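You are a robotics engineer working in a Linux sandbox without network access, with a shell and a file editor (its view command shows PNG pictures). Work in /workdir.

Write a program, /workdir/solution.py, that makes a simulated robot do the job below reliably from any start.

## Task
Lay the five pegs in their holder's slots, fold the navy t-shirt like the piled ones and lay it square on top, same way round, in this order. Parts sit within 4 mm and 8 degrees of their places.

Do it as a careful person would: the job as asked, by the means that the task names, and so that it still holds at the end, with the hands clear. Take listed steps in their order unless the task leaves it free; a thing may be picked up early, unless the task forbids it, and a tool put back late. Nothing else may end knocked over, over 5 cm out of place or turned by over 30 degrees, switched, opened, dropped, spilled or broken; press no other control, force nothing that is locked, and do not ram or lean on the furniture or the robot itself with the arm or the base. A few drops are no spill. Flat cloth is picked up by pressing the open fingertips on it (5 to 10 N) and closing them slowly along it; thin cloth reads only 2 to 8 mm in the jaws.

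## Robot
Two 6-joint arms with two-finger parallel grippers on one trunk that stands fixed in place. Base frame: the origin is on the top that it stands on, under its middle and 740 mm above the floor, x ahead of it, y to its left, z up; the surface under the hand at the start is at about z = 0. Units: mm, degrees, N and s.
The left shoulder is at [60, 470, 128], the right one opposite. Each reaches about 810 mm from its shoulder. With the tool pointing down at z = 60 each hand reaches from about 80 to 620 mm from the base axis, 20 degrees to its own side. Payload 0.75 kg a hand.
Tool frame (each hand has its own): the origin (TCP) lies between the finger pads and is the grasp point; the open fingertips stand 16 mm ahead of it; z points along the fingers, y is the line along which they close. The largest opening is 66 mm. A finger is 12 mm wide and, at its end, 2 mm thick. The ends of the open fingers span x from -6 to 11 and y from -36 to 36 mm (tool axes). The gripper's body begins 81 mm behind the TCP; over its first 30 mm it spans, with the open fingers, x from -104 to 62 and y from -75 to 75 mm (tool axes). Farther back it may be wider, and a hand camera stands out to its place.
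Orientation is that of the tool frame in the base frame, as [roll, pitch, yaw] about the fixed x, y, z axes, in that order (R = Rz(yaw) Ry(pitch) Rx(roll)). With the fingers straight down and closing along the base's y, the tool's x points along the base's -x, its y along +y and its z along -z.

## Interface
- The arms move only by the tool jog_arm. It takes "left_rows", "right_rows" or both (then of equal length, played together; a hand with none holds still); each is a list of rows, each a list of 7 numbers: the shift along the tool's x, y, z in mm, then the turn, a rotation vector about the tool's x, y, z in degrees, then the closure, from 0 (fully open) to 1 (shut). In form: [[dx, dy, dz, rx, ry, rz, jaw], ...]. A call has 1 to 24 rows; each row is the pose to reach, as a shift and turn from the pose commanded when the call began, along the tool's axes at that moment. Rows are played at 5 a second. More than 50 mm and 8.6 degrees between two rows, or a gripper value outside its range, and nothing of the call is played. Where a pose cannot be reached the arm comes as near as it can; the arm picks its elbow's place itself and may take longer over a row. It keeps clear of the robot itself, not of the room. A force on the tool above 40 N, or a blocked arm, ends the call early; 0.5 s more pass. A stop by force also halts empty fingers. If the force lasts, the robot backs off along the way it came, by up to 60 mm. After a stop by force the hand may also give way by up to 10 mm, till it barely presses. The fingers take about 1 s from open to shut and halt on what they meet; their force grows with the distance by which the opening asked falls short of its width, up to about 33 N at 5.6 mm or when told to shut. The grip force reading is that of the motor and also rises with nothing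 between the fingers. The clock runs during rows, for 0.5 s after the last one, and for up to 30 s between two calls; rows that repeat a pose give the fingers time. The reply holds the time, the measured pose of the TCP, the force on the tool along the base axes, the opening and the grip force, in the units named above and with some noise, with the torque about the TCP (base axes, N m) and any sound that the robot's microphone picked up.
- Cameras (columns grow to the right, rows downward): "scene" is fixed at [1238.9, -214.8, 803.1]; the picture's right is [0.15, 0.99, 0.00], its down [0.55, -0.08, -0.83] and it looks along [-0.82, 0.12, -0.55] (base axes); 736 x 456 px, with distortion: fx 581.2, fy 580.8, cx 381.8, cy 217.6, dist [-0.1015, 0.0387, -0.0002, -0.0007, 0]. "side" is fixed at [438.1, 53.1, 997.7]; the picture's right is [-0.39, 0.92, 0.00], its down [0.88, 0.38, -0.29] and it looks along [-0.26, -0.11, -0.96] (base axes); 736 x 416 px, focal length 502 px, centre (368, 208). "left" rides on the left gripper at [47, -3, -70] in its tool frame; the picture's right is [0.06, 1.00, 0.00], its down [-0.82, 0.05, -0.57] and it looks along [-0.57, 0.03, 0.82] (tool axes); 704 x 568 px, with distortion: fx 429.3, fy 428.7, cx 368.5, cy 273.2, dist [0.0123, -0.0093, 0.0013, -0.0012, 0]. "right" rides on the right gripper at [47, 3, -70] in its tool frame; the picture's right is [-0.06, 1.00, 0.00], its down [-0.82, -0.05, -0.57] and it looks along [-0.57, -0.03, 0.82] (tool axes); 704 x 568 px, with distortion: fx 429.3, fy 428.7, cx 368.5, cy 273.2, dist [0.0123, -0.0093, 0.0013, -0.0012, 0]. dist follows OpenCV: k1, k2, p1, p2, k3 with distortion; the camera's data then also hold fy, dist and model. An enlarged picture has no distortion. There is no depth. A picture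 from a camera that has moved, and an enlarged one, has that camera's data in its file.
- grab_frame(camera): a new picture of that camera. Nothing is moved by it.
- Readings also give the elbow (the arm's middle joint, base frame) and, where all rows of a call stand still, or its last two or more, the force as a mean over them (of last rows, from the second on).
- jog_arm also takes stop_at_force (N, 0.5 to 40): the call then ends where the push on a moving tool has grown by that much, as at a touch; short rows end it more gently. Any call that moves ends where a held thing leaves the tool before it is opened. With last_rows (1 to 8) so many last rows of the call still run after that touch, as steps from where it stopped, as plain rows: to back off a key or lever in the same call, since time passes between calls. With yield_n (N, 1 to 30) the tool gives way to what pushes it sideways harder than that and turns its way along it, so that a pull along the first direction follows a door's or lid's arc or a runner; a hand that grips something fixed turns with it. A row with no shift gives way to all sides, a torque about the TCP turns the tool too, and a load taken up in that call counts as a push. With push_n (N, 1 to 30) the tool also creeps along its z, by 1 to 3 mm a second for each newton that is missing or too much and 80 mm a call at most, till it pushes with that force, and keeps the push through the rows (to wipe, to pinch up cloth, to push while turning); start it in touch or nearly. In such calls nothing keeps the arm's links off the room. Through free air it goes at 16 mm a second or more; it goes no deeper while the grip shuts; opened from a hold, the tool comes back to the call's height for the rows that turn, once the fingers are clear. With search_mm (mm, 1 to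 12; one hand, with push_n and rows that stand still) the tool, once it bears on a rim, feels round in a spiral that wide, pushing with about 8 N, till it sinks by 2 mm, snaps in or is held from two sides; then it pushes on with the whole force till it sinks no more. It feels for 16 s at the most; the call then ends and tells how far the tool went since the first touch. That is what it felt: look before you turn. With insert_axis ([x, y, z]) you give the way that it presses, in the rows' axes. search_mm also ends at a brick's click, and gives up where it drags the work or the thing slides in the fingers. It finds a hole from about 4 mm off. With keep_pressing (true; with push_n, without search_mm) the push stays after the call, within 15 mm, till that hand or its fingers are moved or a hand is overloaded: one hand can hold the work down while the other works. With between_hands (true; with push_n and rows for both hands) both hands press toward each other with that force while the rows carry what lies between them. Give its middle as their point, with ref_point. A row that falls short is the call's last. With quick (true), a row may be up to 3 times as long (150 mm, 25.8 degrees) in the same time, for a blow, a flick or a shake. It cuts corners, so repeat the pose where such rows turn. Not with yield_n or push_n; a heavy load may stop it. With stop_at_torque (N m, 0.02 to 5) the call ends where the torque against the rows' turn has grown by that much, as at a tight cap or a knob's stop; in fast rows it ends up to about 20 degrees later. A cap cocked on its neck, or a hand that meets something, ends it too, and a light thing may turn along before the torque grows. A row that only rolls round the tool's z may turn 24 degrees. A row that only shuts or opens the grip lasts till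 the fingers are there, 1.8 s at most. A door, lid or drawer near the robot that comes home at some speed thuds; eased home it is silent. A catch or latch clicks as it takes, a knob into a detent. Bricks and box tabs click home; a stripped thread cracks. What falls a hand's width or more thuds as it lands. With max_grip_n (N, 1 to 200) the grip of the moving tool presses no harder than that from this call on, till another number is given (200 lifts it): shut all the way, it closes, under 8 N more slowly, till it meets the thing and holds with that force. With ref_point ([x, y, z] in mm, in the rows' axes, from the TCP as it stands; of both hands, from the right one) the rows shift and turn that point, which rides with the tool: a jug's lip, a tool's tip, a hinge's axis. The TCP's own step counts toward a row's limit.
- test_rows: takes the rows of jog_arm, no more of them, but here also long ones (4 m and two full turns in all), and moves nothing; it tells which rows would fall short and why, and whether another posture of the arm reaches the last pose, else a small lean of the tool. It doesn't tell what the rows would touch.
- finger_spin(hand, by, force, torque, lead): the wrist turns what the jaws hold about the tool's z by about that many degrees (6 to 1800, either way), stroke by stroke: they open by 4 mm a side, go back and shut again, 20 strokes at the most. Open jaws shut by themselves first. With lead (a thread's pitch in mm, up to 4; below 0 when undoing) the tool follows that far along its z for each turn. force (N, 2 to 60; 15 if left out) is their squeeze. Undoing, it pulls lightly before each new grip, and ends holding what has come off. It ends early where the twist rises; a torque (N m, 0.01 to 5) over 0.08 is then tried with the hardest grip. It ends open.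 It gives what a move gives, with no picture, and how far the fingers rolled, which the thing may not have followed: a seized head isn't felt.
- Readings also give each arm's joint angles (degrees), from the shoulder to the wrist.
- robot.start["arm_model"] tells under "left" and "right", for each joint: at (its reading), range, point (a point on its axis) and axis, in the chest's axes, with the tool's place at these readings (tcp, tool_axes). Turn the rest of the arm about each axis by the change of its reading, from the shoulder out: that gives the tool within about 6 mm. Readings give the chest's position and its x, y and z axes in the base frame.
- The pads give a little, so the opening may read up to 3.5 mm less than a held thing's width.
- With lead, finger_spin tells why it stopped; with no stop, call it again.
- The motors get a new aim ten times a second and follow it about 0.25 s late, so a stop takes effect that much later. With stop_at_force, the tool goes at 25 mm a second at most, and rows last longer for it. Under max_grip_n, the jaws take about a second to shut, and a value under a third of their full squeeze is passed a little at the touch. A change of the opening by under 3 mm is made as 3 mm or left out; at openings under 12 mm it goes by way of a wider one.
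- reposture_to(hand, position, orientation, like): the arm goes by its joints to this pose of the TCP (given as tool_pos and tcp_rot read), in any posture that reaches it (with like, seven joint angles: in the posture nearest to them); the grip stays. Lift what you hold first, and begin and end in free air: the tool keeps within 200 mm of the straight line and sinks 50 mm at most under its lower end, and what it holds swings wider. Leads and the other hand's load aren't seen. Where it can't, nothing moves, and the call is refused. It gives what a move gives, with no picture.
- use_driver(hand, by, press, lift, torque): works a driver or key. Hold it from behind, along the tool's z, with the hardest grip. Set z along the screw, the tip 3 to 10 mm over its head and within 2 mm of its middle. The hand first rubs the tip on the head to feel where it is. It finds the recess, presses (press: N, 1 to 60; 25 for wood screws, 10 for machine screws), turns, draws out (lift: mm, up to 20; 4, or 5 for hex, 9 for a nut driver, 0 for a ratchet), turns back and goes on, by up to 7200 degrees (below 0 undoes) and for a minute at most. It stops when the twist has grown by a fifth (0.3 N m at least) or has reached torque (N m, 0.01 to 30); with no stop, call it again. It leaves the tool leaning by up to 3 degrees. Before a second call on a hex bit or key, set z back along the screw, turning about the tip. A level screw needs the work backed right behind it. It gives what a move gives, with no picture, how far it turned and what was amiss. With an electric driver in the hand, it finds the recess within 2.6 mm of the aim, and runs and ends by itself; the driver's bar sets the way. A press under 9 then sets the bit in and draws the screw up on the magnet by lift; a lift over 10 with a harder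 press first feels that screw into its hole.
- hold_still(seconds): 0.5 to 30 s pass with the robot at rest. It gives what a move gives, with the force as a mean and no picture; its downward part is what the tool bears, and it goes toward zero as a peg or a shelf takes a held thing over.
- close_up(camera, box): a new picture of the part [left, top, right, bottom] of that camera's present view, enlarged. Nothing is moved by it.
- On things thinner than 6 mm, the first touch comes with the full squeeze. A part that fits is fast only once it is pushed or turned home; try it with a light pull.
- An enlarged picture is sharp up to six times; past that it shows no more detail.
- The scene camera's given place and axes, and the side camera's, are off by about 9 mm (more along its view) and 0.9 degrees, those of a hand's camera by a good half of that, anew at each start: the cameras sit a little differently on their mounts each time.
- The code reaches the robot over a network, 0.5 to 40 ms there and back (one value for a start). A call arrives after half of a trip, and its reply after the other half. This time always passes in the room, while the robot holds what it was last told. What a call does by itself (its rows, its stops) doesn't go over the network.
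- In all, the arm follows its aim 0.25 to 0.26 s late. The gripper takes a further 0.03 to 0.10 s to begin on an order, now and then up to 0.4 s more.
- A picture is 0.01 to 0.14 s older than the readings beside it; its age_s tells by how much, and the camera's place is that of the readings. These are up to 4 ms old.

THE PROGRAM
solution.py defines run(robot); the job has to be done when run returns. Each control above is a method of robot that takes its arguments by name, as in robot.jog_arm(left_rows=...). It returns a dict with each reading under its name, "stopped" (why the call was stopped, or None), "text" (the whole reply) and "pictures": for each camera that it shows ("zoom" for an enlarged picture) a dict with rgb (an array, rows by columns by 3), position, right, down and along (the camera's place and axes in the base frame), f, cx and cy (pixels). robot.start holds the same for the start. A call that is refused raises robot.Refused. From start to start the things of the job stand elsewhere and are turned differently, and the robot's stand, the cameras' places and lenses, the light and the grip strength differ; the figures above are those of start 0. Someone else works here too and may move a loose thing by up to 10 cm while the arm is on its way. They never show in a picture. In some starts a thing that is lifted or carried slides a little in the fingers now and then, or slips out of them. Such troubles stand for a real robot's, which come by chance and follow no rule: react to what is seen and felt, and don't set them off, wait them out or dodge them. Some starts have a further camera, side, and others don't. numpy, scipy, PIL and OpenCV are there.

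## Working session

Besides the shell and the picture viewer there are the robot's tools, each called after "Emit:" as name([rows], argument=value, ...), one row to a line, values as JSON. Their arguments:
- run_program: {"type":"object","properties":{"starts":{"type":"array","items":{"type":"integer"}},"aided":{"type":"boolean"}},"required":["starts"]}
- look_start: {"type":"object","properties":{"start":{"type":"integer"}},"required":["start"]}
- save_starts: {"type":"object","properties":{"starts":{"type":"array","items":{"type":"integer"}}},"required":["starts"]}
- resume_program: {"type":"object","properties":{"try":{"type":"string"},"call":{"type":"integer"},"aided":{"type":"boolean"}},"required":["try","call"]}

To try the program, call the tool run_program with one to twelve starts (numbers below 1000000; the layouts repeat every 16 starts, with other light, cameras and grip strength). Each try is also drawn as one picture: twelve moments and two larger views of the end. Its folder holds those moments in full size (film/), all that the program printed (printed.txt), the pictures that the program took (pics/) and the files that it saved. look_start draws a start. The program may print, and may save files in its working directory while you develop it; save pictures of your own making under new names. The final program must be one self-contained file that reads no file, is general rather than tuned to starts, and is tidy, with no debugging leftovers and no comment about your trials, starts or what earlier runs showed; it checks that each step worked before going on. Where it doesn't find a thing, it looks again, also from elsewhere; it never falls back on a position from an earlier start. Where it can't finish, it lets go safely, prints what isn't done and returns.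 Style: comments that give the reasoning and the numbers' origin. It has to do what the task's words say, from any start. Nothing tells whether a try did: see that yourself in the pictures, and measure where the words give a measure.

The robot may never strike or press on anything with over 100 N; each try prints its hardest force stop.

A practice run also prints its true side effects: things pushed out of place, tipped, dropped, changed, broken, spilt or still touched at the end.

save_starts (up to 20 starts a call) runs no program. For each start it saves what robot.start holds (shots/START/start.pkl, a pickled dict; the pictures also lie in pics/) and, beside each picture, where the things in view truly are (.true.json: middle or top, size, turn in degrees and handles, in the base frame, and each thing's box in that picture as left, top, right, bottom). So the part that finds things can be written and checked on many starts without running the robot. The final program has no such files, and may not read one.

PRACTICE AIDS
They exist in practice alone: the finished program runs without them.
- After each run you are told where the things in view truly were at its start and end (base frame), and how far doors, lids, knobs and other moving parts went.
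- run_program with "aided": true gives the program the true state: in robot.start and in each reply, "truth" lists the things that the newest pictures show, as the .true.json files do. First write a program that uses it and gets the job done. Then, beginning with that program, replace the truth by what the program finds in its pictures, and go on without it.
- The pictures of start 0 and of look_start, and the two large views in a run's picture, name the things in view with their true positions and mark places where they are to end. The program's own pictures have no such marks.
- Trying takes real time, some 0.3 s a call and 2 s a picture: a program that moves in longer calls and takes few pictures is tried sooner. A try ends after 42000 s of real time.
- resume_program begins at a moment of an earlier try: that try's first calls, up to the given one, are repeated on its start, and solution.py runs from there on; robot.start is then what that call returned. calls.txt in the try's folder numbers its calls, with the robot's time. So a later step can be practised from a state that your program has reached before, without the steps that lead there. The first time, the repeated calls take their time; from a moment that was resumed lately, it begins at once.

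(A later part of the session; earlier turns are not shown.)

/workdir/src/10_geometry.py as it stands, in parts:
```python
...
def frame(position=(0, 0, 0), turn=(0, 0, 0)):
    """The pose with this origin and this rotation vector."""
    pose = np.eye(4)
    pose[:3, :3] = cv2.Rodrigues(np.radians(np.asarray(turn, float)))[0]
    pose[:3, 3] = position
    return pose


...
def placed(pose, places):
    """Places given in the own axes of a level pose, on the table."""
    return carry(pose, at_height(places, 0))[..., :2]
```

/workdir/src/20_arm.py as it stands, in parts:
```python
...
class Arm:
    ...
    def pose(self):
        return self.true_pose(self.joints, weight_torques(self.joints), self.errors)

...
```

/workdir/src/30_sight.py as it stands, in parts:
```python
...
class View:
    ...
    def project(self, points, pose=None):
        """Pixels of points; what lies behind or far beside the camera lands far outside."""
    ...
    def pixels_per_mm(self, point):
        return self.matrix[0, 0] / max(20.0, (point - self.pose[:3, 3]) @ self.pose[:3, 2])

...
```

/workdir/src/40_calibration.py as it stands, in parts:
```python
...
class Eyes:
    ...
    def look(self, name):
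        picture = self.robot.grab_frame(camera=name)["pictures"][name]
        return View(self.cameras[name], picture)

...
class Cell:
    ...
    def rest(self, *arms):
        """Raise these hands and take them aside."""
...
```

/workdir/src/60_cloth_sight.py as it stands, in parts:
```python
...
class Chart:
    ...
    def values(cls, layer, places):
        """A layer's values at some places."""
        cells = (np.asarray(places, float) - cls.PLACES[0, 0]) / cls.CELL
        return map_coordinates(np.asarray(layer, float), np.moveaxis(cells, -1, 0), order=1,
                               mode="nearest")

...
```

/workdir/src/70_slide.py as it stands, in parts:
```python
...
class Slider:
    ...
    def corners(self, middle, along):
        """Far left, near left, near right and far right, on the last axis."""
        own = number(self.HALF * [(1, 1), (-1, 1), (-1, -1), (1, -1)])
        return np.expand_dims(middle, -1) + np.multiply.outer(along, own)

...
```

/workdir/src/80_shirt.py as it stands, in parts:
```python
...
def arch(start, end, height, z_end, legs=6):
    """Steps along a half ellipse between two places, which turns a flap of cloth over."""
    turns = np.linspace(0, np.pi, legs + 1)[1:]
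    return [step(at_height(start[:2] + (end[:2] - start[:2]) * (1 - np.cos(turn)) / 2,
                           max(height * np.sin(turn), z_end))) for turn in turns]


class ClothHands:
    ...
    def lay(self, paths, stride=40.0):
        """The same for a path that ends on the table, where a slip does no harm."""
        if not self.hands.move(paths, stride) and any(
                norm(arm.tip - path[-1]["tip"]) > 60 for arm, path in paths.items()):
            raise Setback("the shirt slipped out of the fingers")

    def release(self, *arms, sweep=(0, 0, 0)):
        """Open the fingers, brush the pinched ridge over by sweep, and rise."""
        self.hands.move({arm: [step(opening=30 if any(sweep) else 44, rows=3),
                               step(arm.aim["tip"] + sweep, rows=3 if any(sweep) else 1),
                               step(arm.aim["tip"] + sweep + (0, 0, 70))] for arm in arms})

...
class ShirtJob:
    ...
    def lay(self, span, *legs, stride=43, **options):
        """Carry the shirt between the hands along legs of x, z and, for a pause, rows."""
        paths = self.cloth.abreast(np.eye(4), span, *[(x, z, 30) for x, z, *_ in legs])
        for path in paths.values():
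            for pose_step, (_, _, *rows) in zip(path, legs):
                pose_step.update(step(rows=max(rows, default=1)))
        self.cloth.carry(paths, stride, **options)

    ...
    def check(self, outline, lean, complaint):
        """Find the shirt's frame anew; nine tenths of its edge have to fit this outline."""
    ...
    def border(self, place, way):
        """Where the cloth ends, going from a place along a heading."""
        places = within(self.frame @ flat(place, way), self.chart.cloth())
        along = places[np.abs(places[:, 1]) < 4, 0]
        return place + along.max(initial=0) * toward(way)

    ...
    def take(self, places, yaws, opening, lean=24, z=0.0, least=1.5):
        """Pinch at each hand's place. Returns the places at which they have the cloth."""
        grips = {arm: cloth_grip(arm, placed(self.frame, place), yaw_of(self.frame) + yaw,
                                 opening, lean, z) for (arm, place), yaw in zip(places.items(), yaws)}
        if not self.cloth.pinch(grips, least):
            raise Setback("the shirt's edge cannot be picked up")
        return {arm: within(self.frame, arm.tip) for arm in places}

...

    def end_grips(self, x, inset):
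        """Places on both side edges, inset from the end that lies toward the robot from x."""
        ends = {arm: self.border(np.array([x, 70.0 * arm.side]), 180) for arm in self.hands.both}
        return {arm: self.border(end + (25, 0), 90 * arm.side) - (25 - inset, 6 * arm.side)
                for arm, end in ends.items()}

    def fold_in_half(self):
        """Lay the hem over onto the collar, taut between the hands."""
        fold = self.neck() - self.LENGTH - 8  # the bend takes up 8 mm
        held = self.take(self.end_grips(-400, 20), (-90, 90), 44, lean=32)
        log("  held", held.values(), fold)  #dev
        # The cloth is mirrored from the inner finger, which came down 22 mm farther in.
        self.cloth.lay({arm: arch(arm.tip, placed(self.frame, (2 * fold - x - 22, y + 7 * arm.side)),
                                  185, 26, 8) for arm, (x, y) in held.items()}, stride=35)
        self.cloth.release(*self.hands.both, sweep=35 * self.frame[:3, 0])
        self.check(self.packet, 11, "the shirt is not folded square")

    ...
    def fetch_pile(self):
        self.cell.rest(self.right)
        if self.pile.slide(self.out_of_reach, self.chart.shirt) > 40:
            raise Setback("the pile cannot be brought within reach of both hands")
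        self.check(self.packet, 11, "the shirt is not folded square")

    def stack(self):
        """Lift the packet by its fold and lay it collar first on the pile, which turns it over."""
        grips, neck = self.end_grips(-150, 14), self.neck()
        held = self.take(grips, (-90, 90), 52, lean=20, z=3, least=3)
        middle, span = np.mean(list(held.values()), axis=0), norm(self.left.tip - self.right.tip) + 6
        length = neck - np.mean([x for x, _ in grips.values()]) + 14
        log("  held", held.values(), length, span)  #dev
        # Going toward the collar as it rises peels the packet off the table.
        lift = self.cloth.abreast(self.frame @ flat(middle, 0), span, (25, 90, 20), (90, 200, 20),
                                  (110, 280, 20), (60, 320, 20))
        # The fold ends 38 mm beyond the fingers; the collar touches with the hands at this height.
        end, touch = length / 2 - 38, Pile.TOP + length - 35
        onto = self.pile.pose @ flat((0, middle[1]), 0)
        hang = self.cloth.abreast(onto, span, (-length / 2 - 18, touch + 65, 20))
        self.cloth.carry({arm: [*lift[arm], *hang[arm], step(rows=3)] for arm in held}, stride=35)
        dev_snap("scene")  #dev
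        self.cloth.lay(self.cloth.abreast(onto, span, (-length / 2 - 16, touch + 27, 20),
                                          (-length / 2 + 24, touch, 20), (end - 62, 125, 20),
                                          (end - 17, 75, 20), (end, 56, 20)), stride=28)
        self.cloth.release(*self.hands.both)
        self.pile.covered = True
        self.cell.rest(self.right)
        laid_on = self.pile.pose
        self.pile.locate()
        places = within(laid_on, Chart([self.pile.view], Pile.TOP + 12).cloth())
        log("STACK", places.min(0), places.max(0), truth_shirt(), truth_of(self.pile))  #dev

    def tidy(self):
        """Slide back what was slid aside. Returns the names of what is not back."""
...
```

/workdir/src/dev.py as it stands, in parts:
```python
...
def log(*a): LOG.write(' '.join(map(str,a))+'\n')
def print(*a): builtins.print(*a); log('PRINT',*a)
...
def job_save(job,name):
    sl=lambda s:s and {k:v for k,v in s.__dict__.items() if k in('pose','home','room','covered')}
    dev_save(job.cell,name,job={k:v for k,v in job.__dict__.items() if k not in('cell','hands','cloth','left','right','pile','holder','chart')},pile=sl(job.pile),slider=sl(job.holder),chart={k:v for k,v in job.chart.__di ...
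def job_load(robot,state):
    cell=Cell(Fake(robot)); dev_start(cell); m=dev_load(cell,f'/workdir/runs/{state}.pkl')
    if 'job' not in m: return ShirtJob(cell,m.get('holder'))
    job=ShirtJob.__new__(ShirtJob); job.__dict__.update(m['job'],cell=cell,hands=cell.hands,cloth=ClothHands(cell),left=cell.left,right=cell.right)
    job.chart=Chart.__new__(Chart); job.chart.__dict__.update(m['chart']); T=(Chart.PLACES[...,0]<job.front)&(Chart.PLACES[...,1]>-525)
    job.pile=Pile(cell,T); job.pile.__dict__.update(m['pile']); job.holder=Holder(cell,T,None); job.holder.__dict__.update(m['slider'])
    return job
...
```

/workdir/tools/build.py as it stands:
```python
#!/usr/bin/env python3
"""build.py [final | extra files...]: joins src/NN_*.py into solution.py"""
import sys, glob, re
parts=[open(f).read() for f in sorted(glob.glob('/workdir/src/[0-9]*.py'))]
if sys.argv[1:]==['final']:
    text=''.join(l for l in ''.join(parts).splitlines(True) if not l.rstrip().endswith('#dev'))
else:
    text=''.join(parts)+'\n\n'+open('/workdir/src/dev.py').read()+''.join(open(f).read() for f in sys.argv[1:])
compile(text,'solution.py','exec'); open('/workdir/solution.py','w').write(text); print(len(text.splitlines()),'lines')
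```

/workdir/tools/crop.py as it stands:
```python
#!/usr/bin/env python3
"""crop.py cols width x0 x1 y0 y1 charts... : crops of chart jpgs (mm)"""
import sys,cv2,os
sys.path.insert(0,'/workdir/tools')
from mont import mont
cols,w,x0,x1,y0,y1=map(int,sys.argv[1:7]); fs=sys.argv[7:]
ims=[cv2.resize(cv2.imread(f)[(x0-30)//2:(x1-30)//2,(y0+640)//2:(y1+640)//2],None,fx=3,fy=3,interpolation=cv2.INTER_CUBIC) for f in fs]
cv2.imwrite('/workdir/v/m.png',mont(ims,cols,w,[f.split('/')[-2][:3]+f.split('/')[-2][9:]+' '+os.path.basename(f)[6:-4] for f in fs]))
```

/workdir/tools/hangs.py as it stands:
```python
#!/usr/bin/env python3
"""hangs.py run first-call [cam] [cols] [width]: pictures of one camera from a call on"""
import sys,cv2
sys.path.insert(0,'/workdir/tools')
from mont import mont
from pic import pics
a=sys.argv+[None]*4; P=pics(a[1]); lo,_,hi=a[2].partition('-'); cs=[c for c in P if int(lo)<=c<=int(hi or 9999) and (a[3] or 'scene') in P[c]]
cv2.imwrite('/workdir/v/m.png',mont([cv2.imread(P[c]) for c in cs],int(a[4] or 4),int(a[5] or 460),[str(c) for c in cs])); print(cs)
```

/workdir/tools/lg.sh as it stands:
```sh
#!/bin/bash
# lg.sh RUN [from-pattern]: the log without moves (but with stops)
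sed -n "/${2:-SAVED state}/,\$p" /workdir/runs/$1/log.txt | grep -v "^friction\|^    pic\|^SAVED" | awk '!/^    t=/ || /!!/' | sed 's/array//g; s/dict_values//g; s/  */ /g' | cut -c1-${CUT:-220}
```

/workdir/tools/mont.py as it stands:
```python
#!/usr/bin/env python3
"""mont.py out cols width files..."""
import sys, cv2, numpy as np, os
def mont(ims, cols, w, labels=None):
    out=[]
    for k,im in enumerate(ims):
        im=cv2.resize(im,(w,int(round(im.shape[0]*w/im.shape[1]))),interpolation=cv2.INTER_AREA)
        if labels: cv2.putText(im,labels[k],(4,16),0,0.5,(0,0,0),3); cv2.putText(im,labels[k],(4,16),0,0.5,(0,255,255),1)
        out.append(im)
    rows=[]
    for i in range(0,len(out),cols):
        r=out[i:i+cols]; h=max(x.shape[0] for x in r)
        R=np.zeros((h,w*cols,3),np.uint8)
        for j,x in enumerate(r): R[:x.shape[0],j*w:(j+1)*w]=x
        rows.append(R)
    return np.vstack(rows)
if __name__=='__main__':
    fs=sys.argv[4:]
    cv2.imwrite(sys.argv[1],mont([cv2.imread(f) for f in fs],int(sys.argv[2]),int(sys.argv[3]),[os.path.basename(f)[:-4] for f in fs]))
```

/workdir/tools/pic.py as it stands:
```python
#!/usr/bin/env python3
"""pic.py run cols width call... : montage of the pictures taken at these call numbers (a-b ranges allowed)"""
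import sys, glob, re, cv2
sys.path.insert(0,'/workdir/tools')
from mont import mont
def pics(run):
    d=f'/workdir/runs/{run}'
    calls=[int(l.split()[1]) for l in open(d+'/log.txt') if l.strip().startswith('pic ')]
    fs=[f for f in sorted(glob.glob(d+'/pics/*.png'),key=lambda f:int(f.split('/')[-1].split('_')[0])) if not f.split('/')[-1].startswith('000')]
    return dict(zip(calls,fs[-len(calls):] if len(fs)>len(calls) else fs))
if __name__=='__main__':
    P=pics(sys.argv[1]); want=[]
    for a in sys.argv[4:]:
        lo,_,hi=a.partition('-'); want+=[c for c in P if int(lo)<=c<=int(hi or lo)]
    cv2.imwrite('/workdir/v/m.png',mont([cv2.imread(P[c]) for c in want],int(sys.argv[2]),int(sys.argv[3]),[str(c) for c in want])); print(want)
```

```bash
cd /workdir && cat src/40_calibration.py | sed -n 1,241p; tools/lg.sh 049_start11 . | tail -40; ls runs/049_start11
```

```text
# --------------------------------------------------------------- calibration

# The way from a hand's camera through between its fingertips, in the tool frame.
SIGHT_LINE = np.array([-0.45, 0, 0.89])
POLE_CLEARANCE = 150.0  # the trunk is a pole on the base axis; a hand is 104 mm to its side


def vantage(arm, target, distance, turn=0.0, lean=0.0):
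    """A step that shows the target between the open fingers, this far beyond them.

    turn counts from the arm's bearing, and lean away from its shoulder.
    """
    bearing = arm.bearing(target)
    for extra in sorted(range(-30, 60, 3), key=abs):
        leaned = (lean + extra) * toward(bearing)
        sight = tool_pose((0, 0, 0), bearing + turn, leaned)[:3, :3] @ SIGHT_LINE
        tip = at_height(target, 0) - distance * sight
        if (tip[2] > 130 and tip[0] > 90 and norm(tip[:2]) > POLE_CLEARANCE + 30
                and norm(tip[:2] - arm.shoulder[:2]) > 190
                and arm.reaches(tool_pose(tip, bearing + turn, leaned))):
            return step(tip, bearing + turn, leaned, FULL_OPENING)
    return None


def fingertip_corners(dark):
    """Pixels of the two corners of each fingertip, from the mask of the open fingers."""
    rows, columns = np.nonzero(dark)
    pixels, corners = np.column_stack([columns, rows]), []
    for inward, half in ((1, columns < dark.shape[1] / 2), (-1, columns >= dark.shape[1] / 2)):
        finger = pixels[half & (rows < dark.shape[0] / 2)]
        for way in ((0.8 * inward, -0.6), (inward, 0.12)):
            reach = finger @ way
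            corners.append(finger[reach > reach.max() - 0.7].mean(0) + 0.7 * np.array(way))
    return np.array(corners)


class Eyes:
    """The three cameras that every start has, and the errors of their readings.

    The readings put a hand's camera up to 6 degrees wrong. Pegs and holder lie still on
    the table, so seeing them from several postures tells those errors, by least squares.
    """

    def __init__(self, robot, hands):
        self.robot = robot
        self.cameras = {arm.name: Camera(arm.name, arm) for arm in hands.both}
        self.cameras["scene"] = Camera("scene")
        for name, camera in self.cameras.items():
            camera.learn_wood(View(camera, robot.start["pictures"][name]))
        self.views = []
        self.landmarks = []  # (kind, [x, y, yaw])
        self.sightings = []  # (view, landmark's number, its points, their pixels, noise in px)
        self.fingertips = {}  # camera: (view, points in the tool frame, their pixels)

    def look(self, name):
        picture = self.robot.grab_frame(camera=name)["pictures"][name]
        return View(self.cameras[name], picture)

    def study(self, view):
        """Add what a view shows to the evidence, and improve the errors by it."""
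        view.camera.learn_wood(view)
        self.views.append(view)
        self._record(view)
        self._solve()

    def conclude(self):
        """Find the fingertips, then measure all views anew with the errors taken out."""
        for camera in self.cameras.values():
            views = [view for view in self.views if view.camera is camera]
            if camera.arm and len(views) > 2:
                self._find_fingers(camera, views)
        self._solve()
        self.sightings = []
        for view in self.views:
            self._record(view)
        self._solve()

    def holder(self):
        poses = [flat(place, place[2]) for kind, place in self.landmarks if kind == "holder"]
        return poses[-1] if poses else None

    def pegs(self):
        return [place[:2] for kind, place in self.landmarks if kind == "peg"]

    def _find_fingers(self, camera, views):
        # The fingers are what stays dark, and in place, in every picture.
        dark = np.sort([view.brightness for view in views], axis=0)[-2] < 0.55
        _, labels = cv2.connectedComponents(dark.astype(np.uint8))
        middle = dark.shape[0] // 2
        dark &= np.isin(labels, labels[middle - 40:middle + 80, [0, -1]])
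        camera.fingers = grown(dark, 4)
        points = [(TIP[0] + along, side * FULL_OPENING / 2, TIP[2])
                  for side in (-1, 1) for along in (4.9, -4.9)]
        try:
            pixels = fingertip_corners(dark)
        except ValueError:
            return
        if np.abs(views[0].project(carry(views[0].tool, points)) - pixels).max() < 80:
            self.fingertips[camera] = (views[0], np.array(points), pixels)

    def _record(self, view):
        seen = []
        for pose, share in find_pegs(view, least=0.72):
            seen.append(("peg", pose, np.array([(-25.0, 0, 8), (25, 0, 8)]), 1.0))
        found = find_holder(view, sizes=(8, 8, 15, 3, 3, 5))
        if found and len(found[1]) > 110:
            pose, edges = found
            corners = edges[[np.argmax(edges @ (x, y, 0)) for x in (-1, 1) for y in (-1, 1)]]
            seen.append(("holder", pose, corners, 0.3))
        for (kind, pose, points, blur), number in zip(seen, self._identify(seen)):
            pixels = view.project(carry(pose, points))
            if number is None:
                number = len(self.landmarks)
                self.landmarks.append((kind, np.array([*pose[:2, 3], yaw_of(pose)])))
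            elif abs(wrap(yaw_of(pose) - self.landmarks[number][1][2])) > 90:
                points = points * (-1, -1, 1)  # the holder looks the same from both sides
            noise = 0.3 + blur * view.pixels_per_mm(pose[:3, 3])
            self.sightings.append((view, number, points, pixels, noise))

    def _identify(self, seen):
        """Each thing's landmark, under the one shift of the view that pairs up most."""
        pairs = [(index, number, place[:2] - pose[:2, 3])
                 for index, (kind, pose, _, _) in enumerate(seen)
                 for number, (sort, place) in enumerate(self.landmarks)
                 if kind == sort and norm(place[:2] - pose[:2, 3]) < 80
                 and abs(wrap(place[2] - yaw_of(pose), 360 if kind == "peg" else 180)) < 14]
        best, numbers = 0, {}
        for _, _, shift in pairs:
            agreed = {index: number for index, number, gap in pairs if norm(gap - shift) < 28}
            if len(agreed) - norm(shift) / 90 > best:
                best, numbers = len(agreed) - norm(shift) / 90, agreed
        return [numbers.get(index) for index in range(len(seen))]

    def _solve(self):
        cameras = list(self.cameras.values())
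        sizes = np.concatenate([camera.error_sizes for camera in cameras])
        cuts = np.cumsum([len(camera.errors) for camera in cameras])

        def misfit(unknowns):
            scaled, places = unknowns[:cuts[-1]], unknowns[cuts[-1]:].reshape(-1, 3)
            errors = dict(zip(cameras, np.split(scaled * sizes, cuts[:-1])))
            poses = {view: view.pose_with(errors[view.camera]) for view in self.views}
            things = [flat(place, place[2]) for place in places]
            terms = [(view.project(carry(things[number], points), poses[view]) - pixels) / noise
                     for view, number, points, pixels, noise in self.sightings]
            for camera, (view, points, pixels) in self.fingertips.items():
                mount = nudged(camera.arm.mount, errors[camera][15:])
                terms.append((view.project(points, mount) - pixels) / 1.5)
            terms = np.concatenate([np.zeros((0, 2))] + terms)
            # Far misses count for little: the thing may have been moved in between.
            misses = np.linalg.norm(terms, axis=1, keepdims=True) + 1e-9
            return np.r_[(terms * 3 * np.sqrt(np.log1p((misses / 3) ** 2)) / misses).ravel(), scaled]

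        guess = np.concatenate([camera.errors / camera.error_sizes for camera in cameras]
                               + [place for _, place in self.landmarks])
        result = least_squares(misfit, guess, max_nfev=25, ftol=1e-3)
        log("solve", len(self.sightings), len(self.landmarks), round(result.cost, 1), result.nfev)  #dev
        errors = np.split(result.x[:cuts[-1]] * sizes, cuts[:-1])
        for camera, solved in zip(cameras, errors):
            camera.errors[:] = solved
        for (_, place), solved in zip(self.landmarks, result.x[cuts[-1]:].reshape(-1, 3)):
            place[:] = solved
        for view in self.views:
            view.place()


class Cell:
    """The robot with its hands and eyes."""

    # Views for the calibration, as distance, turn and lean: the wrist's errors only part
    # from the camera's when it rolls, and the shoulder's from the elbow's when the reach varies.
    STUDY_VIEWS = ((330, 0, 0), (270, 80, 0), (200, 0, -25), (270, -80, 0), (220, -140, 20),
                   (380, 0, 25), (200, 30, 10))

    def __init__(self, robot):
        self.robot = robot
        self.hands = Hands(robot)
        self.eyes = Eyes(robot, self.hands)
        self.left, self.right = self.hands.both

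    def rest_step(self, arm):
        """Ahead of the arm's own shoulder and high: clear of the other arm and of the view."""
        return step((270, arm.side * 500, 300), 0, (0, 0), FULL_OPENING)

    def rest(self, *arms):
        """Raise these hands and take them aside."""
        paths = {}
        for arm in arms:
            if norm(arm.aim["tip"] - self.rest_step(arm)["tip"]) > 1:
                paths[arm] = [self.rise_step(arm), self.rest_step(arm)]
        if paths:
            self.hands.move(paths, stride=46)

    def rise_step(self, arm, height=130):
        tip = arm.aim["tip"]
        return step(at_height(tip, max(tip[2], height)))

    def view_from(self, arm, pose_step):
        # The step is held for two rows more, since a picture is older than its readings.
        self.hands.go(arm, self.rise_step(arm), pose_step, step(rows=2), stride=46)
        return self.eyes.look(arm.name)

    def look_at(self, place, distance):
        """A view of a place on the table by the hand on whose side it is."""
        arm = self.left if place[1] > 0 else self.right
        self.rest(self.hands.other(arm))
        return self.view_from(arm, vantage(arm, place, distance) or self.rest_step(arm))

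    def let_go(self):
        """Lower what a hand still holds, open the fingers and rise."""
        for arm in self.hands.both:
            if arm.aim["opening"] < 5 and arm.width > 0.8:
                self.hands.go(arm, step(at_height(arm.aim["tip"], 25)), stop_at_force=15)
            if arm.aim["opening"] < 30:
                self.hands.go(arm, step(opening=30))
            self.hands.go(arm, self.rise_step(arm))

    def calibrate(self):
        for arm in self.hands.both:
            self.hands.anchor(arm)
        self.rest(*self.hands.both)
        self.eyes.study(self.eyes.look("scene"))
        for arm in self.hands.both:
            for number, (distance, turn, lean) in enumerate(self.STUDY_VIEWS):
                target = self._study_target(arm, number)
                pose_step = vantage(arm, target, distance, turn * arm.side, lean)
                if pose_step:
                    self.eyes.study(self.view_from(arm, pose_step))
            self.rest(arm)
        self.eyes.conclude()
        log_calibration(self)  #dev

    def _study_target(self, arm, number):
        """The holder or the nearest pegs by turns; failing both, the table ahead."""
        holder, pegs = self.eyes.holder(), self.eyes.pegs()
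        if holder is not None and number % 3 != 1 and norm(holder[:2, 3] - arm.shoulder[:2]) < 680:
            return holder[:2, 3]
        pegs.sort(key=lambda place: norm(place - arm.shoulder[:2]))
        return np.mean(pegs[:3], axis=0) if pegs else np.array([350, 150.0 * arm.side])


LAID TRUE [[80, -179, 2], [83, 157, 13], [354, 265, 5], [368, -258, 1]] [443, 5, 2] 0.74 top 27.0
 pinch [('left', 2.1, ([436.9, 86.5, 6.2]), ([ 3.9, -4.5]), 30), ('right', 0.0, ([439.7, -86.4, 4.2]), ([4.7, 4.6]), 30)]
 pinch [('right', 3.1, ([439.2, -87.3, 4.3]), ([4.2, 3.7]), 30)]
 hem 89.0 ([([442., 85.]), ([444., -85.])]) ([([437.8, 86.1]), ([439.2, -87.3])])
CHECK [583.4 10.6] 3.5 [ 3.5 6.8 8.2 17.1] TRUE [[109, -196, 2], [91, 145, 13], [456, 270, 1], [486, -253, 2]] [567, 12, 2] 0.97 top 22.0
 cuff [-127.2 -261.7]
 pinch [('right', 2.3, ([ 470.5, -240.7, 4. ]), ([5.1, 5.5]), 24)]
 cuff [-122.8 264.9]
 pinch [('left', 2.6, ([443.4, 250.1, 4.7]), ([ 3.7, -4.6]), 24)]
 hem corners ([([-445.8, 158. ]), ([-440.1, -157.5])]) -466.40726760308837 TRUE [[154, -182, 3], [123, 141, 20], [473, -24, 29], [460, 23, 17]] [568, 17, 2] 0.59 top 31.0
 pinch [('left', 3.2, ([147.3, 130. , 5. ]), ([ 1.9, -3.9]), 24)]
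 pinch [('right', 0.0, ([ 170.9, -158.9, 4.4]), ([1.9, 4.8]), 24)]
 pinch [('right', 2.1, ([ 169.7, -160. , 4.8]), ([0.7, 3.7]), 24)]
CHECK [580.6 17.1] 4.8 [ 2. 5.1 6.2 12.4] TRUE [[116, -80, 19], [132, 7, 13], [473, -24, 29], [460, 23, 17]] [568, 17, 2] 0.53 top 33.0
 pinch [('left', 4.8, ([129.9, 58.6, 6.6]), ([ 3.6, -7.3]), 32), ('right', 4.1, ([ 135.1, -109.7, 6. ]), ([3.2, 7. ]), 32)]
 held ([([-445.6, 79.2]), ([-454.6, -88.9])]) -244.15721005570902
CHECK [579.4 12.5] 2.6 [ 2. 5.2 7.2 12.4] TRUE [[579, -44, 10], [547, 52, 5], [464, -22, 23], [453, 23, 17]] [562, 12, 2] 0.27 top 42.0
calls.txt
chart_255_01.jpg
chart_270_02.jpg
chart_288_03.jpg
chart_311_04.jpg
chart_321_05.jpg
film
film.png
half.pkl
log.txt
pics
printed.txt
sides.pkl
solution.py
spread.pkl
```

```bash
cd /workdir && python3 tools/crop.py 2 800 60 640 -320 320 runs/049_start11/chart_270_02.jpg runs/049_start11/chart_288_03.jpg runs/049_start11/chart_311_04.jpg runs/049_start11/chart_321_05.jpg
```

```text
(no output)
```

View /workdir/v/m.png

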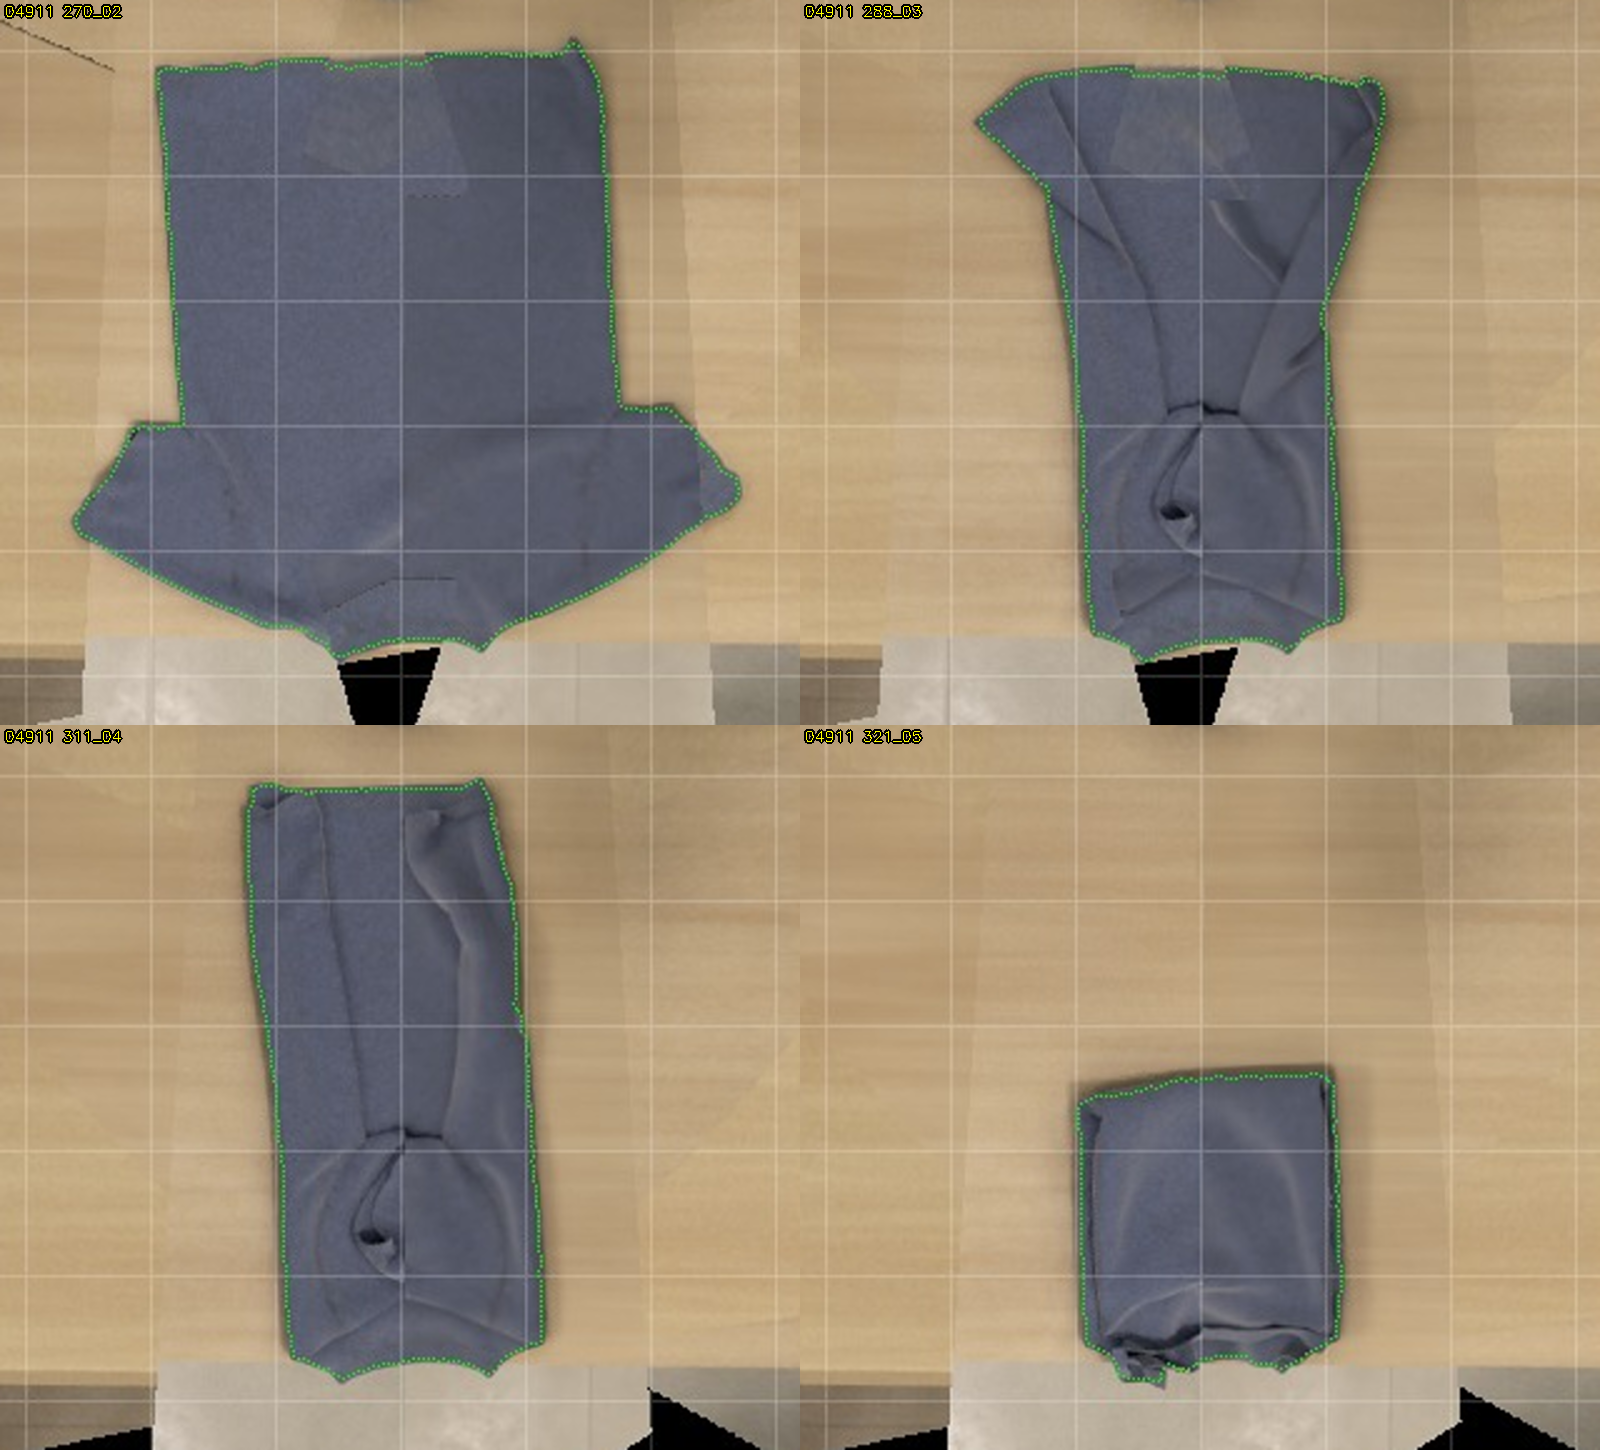

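```bash
cd /workdir && grep -n "SAVED\|DONE" runs/049_start11/log.txt; sed -n '308,323p' runs/049_start11/calls.txt | cut -c1-160; ls runs/049_start11/pics | tail -12; ls runs/049_start11/film; python3 tools/hangs.py 049_start11 320-330 .png 3 700
```

```text
38:SAVED spread after call 270
92:SAVED sides after call 311
114:SAVED half after call 321
308 503.2 s jog_arm
309 503.2 s grab_frame
310 503.3 s grab_frame
311 503.3 s grab_frame
312 507.1 s jog_arm
313 507.9 s jog_arm
314 510.8 s jog_arm
315 511.9 s jog_arm
316 516.8 s jog_arm
317 519.0 s jog_arm
318 521.9 s jog_arm
319 522.0 s grab_frame
320 522.0 s grab_frame
321 522.0 s grab_frame
354_left.json
354_left.png
355_right.json
355_right.png
356_scene.json
356_scene.png
364_left.json
364_left.png
365_right.json
365_right.png
366_scene.json
366_scene.png
00_395s.png
01_395s.png
02_405s.png
03_428s.png
04_428s.png
05_453s.png
06_453s.png
07_465s.png
08_490s.png
09_503s.png
10_522s.png
11_522s.png
[320, 321]
```

View /workdir/v/m.png

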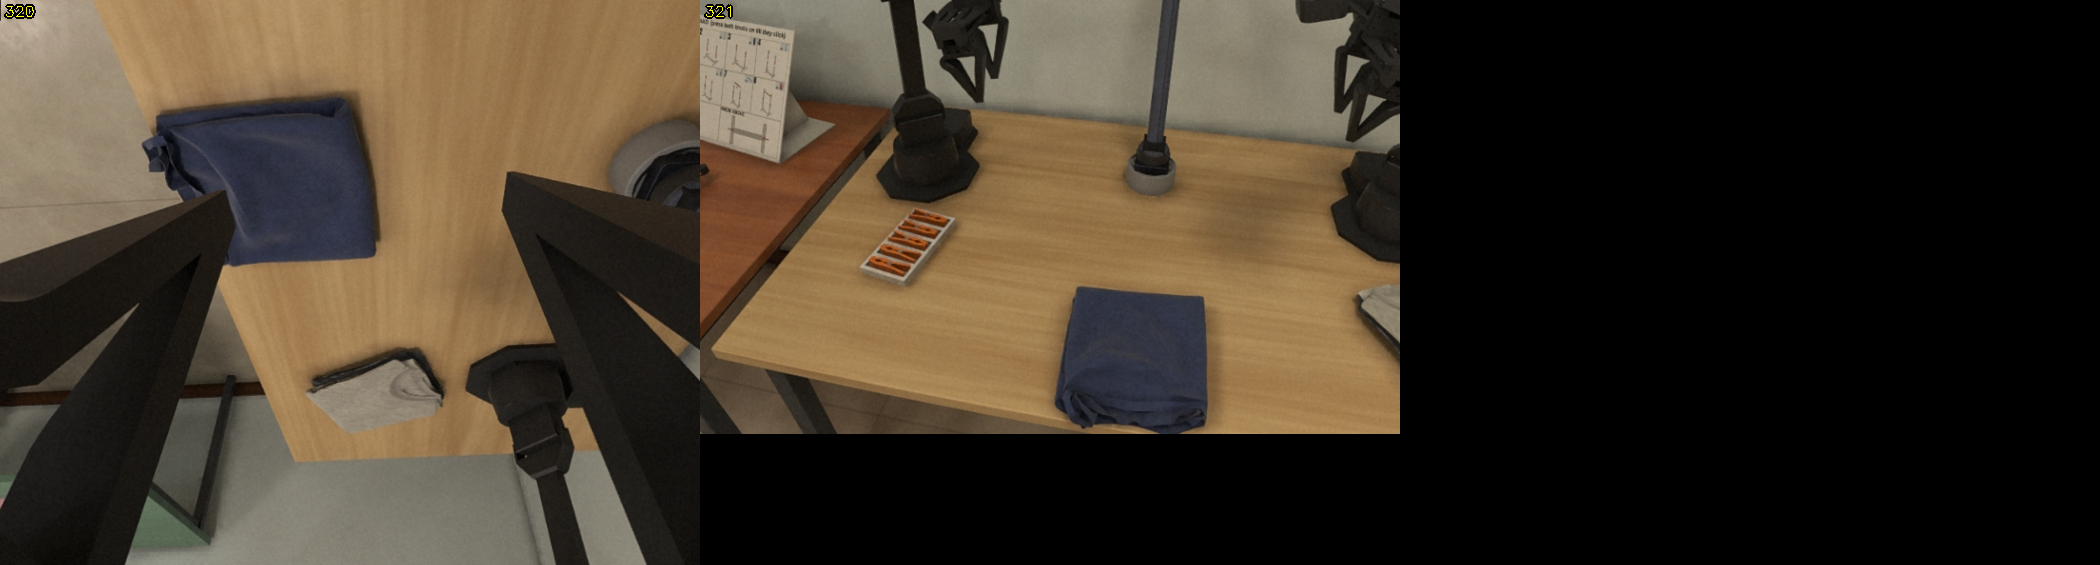

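```bash
cd /workdir && python3 - <<'E'
import re
p='src/80_shirt.py'; s=open(p).read()
s=s.replace('''    def end_grips(self, x, inset):
        """Places on both side edges, inset from the end that lies toward the robot from x."""
        ends = {arm: self.border(np.array([x, 70.0 * arm.side]), 180) for arm in self.hands.both}
        return {arm: self.border(end + (25, 0), 90 * arm.side) - (25 - inset, 6 * arm.side)
                for arm, end in ends.items()}
''','''    def end_grips(self, x, from_end, from_side):
        """Places in both corners of the end that lies toward the robot from x."""
        ends = {arm: self.border(np.array([x, 70.0 * arm.side]), 180) for arm in self.hands.both}
        return {arm: self.border(end + (25, 0), 90 * arm.side) - (25 - from_end, from_side * arm.side)
                for arm, end in ends.items()}
''')
s=s.replace("self.end_grips(-400, 20)","self.end_grips(-400, 20, 6)").replace("self.end_grips(-150, 14)","self.end_grips(-150, 14, 14)")
open(p,'w').write(s)
E
cat >> src/dev.py <<'E'
def dev_zoom(place,r=160,cam='scene'):
    cell=DEV['cell']; v=cell.eyes.look(cam); p=v.project(np.array(place,float)); k=r*v.pixels_per_mm(np.array(place,float)); h,w=v.rgb.shape[:2]
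    box=[int(np.clip(p[0]-k,0,w-20)),int(np.clip(p[1]-.75*k,0,h-20)),int(np.clip(p[0]+k,20,w)),int(np.clip(p[1]+.75*k,20,h))]
    try: cell.robot.close_up(camera=cam,box=box)
    except cell.robot.Refused as e: log('zoom refused',e)
E
cat > exp/r.py <<'E'
def half_variant(job, from_end, from_side, yaw, opening, lean, short, tension, end_lean, z_end, sweep, height=185):
    c=job.cloth; H=job.hands
    neck=job.neck(); corners=job.end_grips(-400,0,0)
    held=job.take({a:p+(from_end,-a.side*from_side) for a,p in corners.items()},(-yaw,yaw),opening,lean=lean)
    log('corners',corners.values(),'held',held.values(),neck)
    mid=np.mean(list(held.values()),axis=0); paths={}
    for a,(x,y) in held.items():
        p=arch(a.tip,placed(job.frame,(neck-short,y-mid[1]+tension*a.side)),height,z_end,8)
        p[0]['tip'][:2]+=0.7*tension*a.side*job.frame[:2,1]
        for i,s in enumerate(p):
            if i and i<7: s['tip'][:2]+=(1-(1-np.cos(np.pi*(i+1)/8))/2)*tension*a.side*job.frame[:2,1]
            if end_lean: s['lean']=a.aim['lean']+(np.array(end_lean)*(1,a.side)-a.aim['lean'])*(i+1)/8
        paths[a]=p
    c.lay({a:p[:5] for a,p in paths.items()},stride=35); dev_zoom((400,0,150),220)
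    c.lay({a:p[5:] for a,p in paths.items()},stride=35); dev_zoom((500,0,20))
    c.release(*H.both,sweep=sweep*job.frame[:3,0]); dev_zoom((500,0,20))
    job.check(job.packet,11,'not square'); dev_zoom((480,0,20))
def run(robot):
    try:
        if robot.start['clock']>515:
            job=job_load(robot,'049_start11/half')
            job.fetch_pile(); job_save(job,'fetch')
            job.stack(); job_save(job,'stack'); dev_zoom((*job.pile.pose[:2,3],50)); 
            print(job.tidy()); job.cell.rest(*job.hands.both); dev_zoom((*job.pile.pose[:2,3],50))
        else:
            job=job_load(robot,'049_start11/sides')
            half_variant(job,12,6,135,44,28,45,8,None,26,0); job_save(job,'half')
    except Setback as e: print(e); job_save(job,'bad')
E
python3 tools/build.py exp/r.py
```

```text
2280 lines
```

Emit:
resume_program(try="049_start11", call=311, aided=true)

```text
start 11: the program ran to its end; ended at 523 s after 19 calls; force stops 0; side effects: none; picture: runs/050_start11/film.png
truly, at the start (base frame, mm): peg holder middle [288.0, -412.0, 8.0], turned -102.0 degrees; line peg middle [442.0, -335.0, 8.0], turned 163.0 degrees; line peg middle [452.0, -61.0, 8.0], turned 118.0 degrees; line peg middle [371.0, -181.0, 8.0], turned 142.0 degrees; line peg middle [470.0, -215.0, 8.0], turned 125.0 degrees; line peg middle [242.0, -109.0, 8.0], turned -26.0 degrees; navy t-shirt middle [326.0, 178.0, 26.0], its own corners (two of the hem, then the upper outer ends) [[375.0, 211.0, 6.0], [359.0, 160.0, 2.0], [310.0, 209.0, 1.0], [356.0, 35.0, 7.0]], the middle of its top edge [294.0, 132.0, 2.0], 20% lying open
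truly, at the end (base frame, mm): peg holder middle [289.0, -412.0, 8.0], turned -99.0 degrees; line peg middle [356.0, -422.0, 14.0], turned -100.0 degrees; line peg middle [221.0, -401.0, 14.0], turned 81.0 degrees; line peg middle [324.0, -416.0, 14.0], turned -99.0 degrees; line peg middle [290.0, -413.0, 14.0], turned 80.0 degrees; line peg middle [257.0, -407.0, 14.0], turned 80.0 degrees; navy t-shirt middle [454.0, 15.0, 12.0], its own corners (two of the hem, then the upper outer ends) [[545.0, -34.0, 39.0], [558.0, 55.0, 11.0], [470.0, -27.0, 22.0], [458.0, 24.0, 17.0]], the middle of its top edge [567.0, 16.0, 2.0], 27% lying open; piled t-shirt middle [343.0, 490.0, 31.0], turned 114.0 degrees; piled t-shirt middle [331.0, 491.0, 10.0], turned 111.0 degrees
```

Emit:
resume_program(try="049_start11", call=321, aided=true)

```text
start 11: the program ran to its end; ended at 624 s after 49 calls; force stops 0; side effects: none; picture: runs/051_start11/film.png
truly, at the start (base frame, mm): peg holder middle [288.0, -412.0, 8.0], turned -102.0 degrees; line peg middle [442.0, -335.0, 8.0], turned 163.0 degrees; line peg middle [452.0, -61.0, 8.0], turned 118.0 degrees; line peg middle [371.0, -181.0, 8.0], turned 142.0 degrees; line peg middle [470.0, -215.0, 8.0], turned 125.0 degrees; line peg middle [242.0, -109.0, 8.0], turned -26.0 degrees; navy t-shirt middle [326.0, 178.0, 26.0], its own corners (two of the hem, then the upper outer ends) [[375.0, 211.0, 6.0], [359.0, 160.0, 2.0], [310.0, 209.0, 1.0], [356.0, 35.0, 7.0]], the middle of its top edge [294.0, 132.0, 2.0], 20% lying open
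truly, at the end (base frame, mm): peg holder middle [289.0, -412.0, 8.0], turned -99.0 degrees; line peg middle [356.0, -422.0, 14.0], turned -100.0 degrees; line peg middle [221.0, -401.0, 14.0], turned 81.0 degrees; line peg middle [324.0, -416.0, 14.0], turned -99.0 degrees; line peg middle [290.0, -413.0, 14.0], turned 80.0 degrees; line peg middle [257.0, -407.0, 14.0], turned 80.0 degrees; navy t-shirt middle [350.0, 490.0, 57.0], its own corners (two of the hem, then the upper outer ends) [[275.0, 381.0, 48.0], [255.0, 526.0, 44.0], [319.0, 464.0, 46.0], [304.0, 491.0, 52.0]], the middle of its top edge [233.0, 442.0, 43.0], 27% lying open; piled t-shirt middle [338.0, 486.0, 31.0], turned 111.0 degrees; piled t-shirt middle [325.0, 481.0, 10.0], turned 107.0 degrees
[]
```

```bash
cd /workdir; ls -la --time-style=full-iso runs/050_start11/{log.txt,solution.py} runs/051_start11/{log.txt,solution.py}; tools/lg.sh 050_start11 .; tools/lg.sh 051_start11 .
```

```text
-rw-r--r-- 1 agent agent   2361 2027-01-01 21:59:38.860833184 +0000 runs/050_start11/log.txt
-rw-r--r-- 1 agent agent 112123 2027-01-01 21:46:29.949487326 +0000 runs/050_start11/solution.py
-rw-r--r-- 1 agent agent   6184 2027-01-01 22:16:01.888857653 +0000 runs/051_start11/log.txt
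-rw-r--r-- 1 agent agent 112123 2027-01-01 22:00:32.239048533 +0000 runs/051_start11/solution.py
 pinch [('left', 5.5, ([123.2, 59.7, 7.3]), ([ 4.8, -5.5]), 28), ('right', 4.2, ([ 127.3, -110.9, 7.2]), ([3.5, 6.5]), 28)]
corners ([([-468.5, 92.8]), ([-478.5, -101.5])]) held ([([-452.2, 80.9]), ([-462.4, -89.4])]) 1.8427899442909847
CHECK [585.1 12.8] 1.3 [ 4.9 9.7 11.5 18. ] TRUE [[545, -34, 39], [558, 55, 11], [470, -27, 22], [458, 24, 17]] [567, 16, 2] 0.27 top 46.0
 pile [352.2 489.3] 21.4 [1.3 2.3 4.5]
 slide pile [352.2 489.3] 21.4 316 TRUE (343,490,24) (331,491,21)
 stroke 3 [350.7 311.7] -22
 pile [358.3 325.5] -17.0 [1.3 2.3 4.3]
 slide pile [358.3 325.5] -17.0 26 TRUE (349,325,-14) (342,341,-17)
 stroke 3 [350.1 298.8] -17
 pile [356.2 298.3] -13.8 [1.1 2.5 4.3]
 slide pile [356.2 298.3] -13.8 10 TRUE (347,298,-11) (339,314,-14)
CHECK [579.6 13.5] 2.7 [ 1.9 5.8 7.7 12.1] TRUE [[579, -44, 10], [547, 52, 5], [464, -22, 23], [453, 23, 17]] [562, 12, 2] 0.27 top 42.0
 pinch [('left', 6.8, ([356.5, 90.4, 7.5]), ([ 3.6, -3.1]), 20), ('right', 7.5, ([373.5, -75.3, 9.6]), ([4.8, 7.4]), 20)]
 held ([([-219.3, 87.2]), ([-210. , -79.1])]) 239.1115564958048 172.55409591808126
 pile [370.7 293.7] -15.6 [ 2.9 7.5 15.6]
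STACK [-127. -111.6] [130.7 104.5] TRUE [[237, 243, 49], [298, 376, 44], [319, 289, 46], [321, 320, 53]] [236, 317, 43] 0.27 top 86.0 TRUE (347,298,-11) (339,314,-14)
 pile [369.3 292.8] -15.3 [ 3.3 7.3 21. ]
 slide pile [369.3 292.8] -15.3 206 TRUE (347,298,-11) (339,314,-14)
 stroke 1 [361.5 485.6] 20
 pile [360.9 480.2] 15.6 [ 3.4 9.7 13.5]
 slide pile [360.9 480.2] 15.6 15 TRUE (340,479,20) (326,474,16)
 stroke 1 [356.6 493.5] 20
 pile [359. 486.6] 17.1 [ 3.1 9.8 14.8]
 slide pile [359. 486.6] 17.1 9 TRUE (338,486,21) (325,481,17)
PRINT []
```

```bash
cd /workdir && ls runs/050_start11/pics runs/051_start11/pics | grep png | tr '\n' ' '; python3 tools/mont.py v/m.png 2 900 $(ls runs/050_start11/pics/*zoom*.png) $(ls runs/051_start11/pics/*zoom*.png)
```

```text
358_scene.png 364_scene.png 365_zoom.png 367_scene.png 368_zoom.png 370_scene.png 371_zoom.png 373_left.png 374_right.png 375_scene.png 376_scene.png 377_zoom.png 370_scene.png 373_left.png 379_left.png 386_left.png 388_left.png 389_right.png 390_scene.png 397_scene.png 402_left.png 403_scene.png 404_zoom.png 406_left.png 412_left.png 419_left.png 420_scene.png 421_zoom.png 
```

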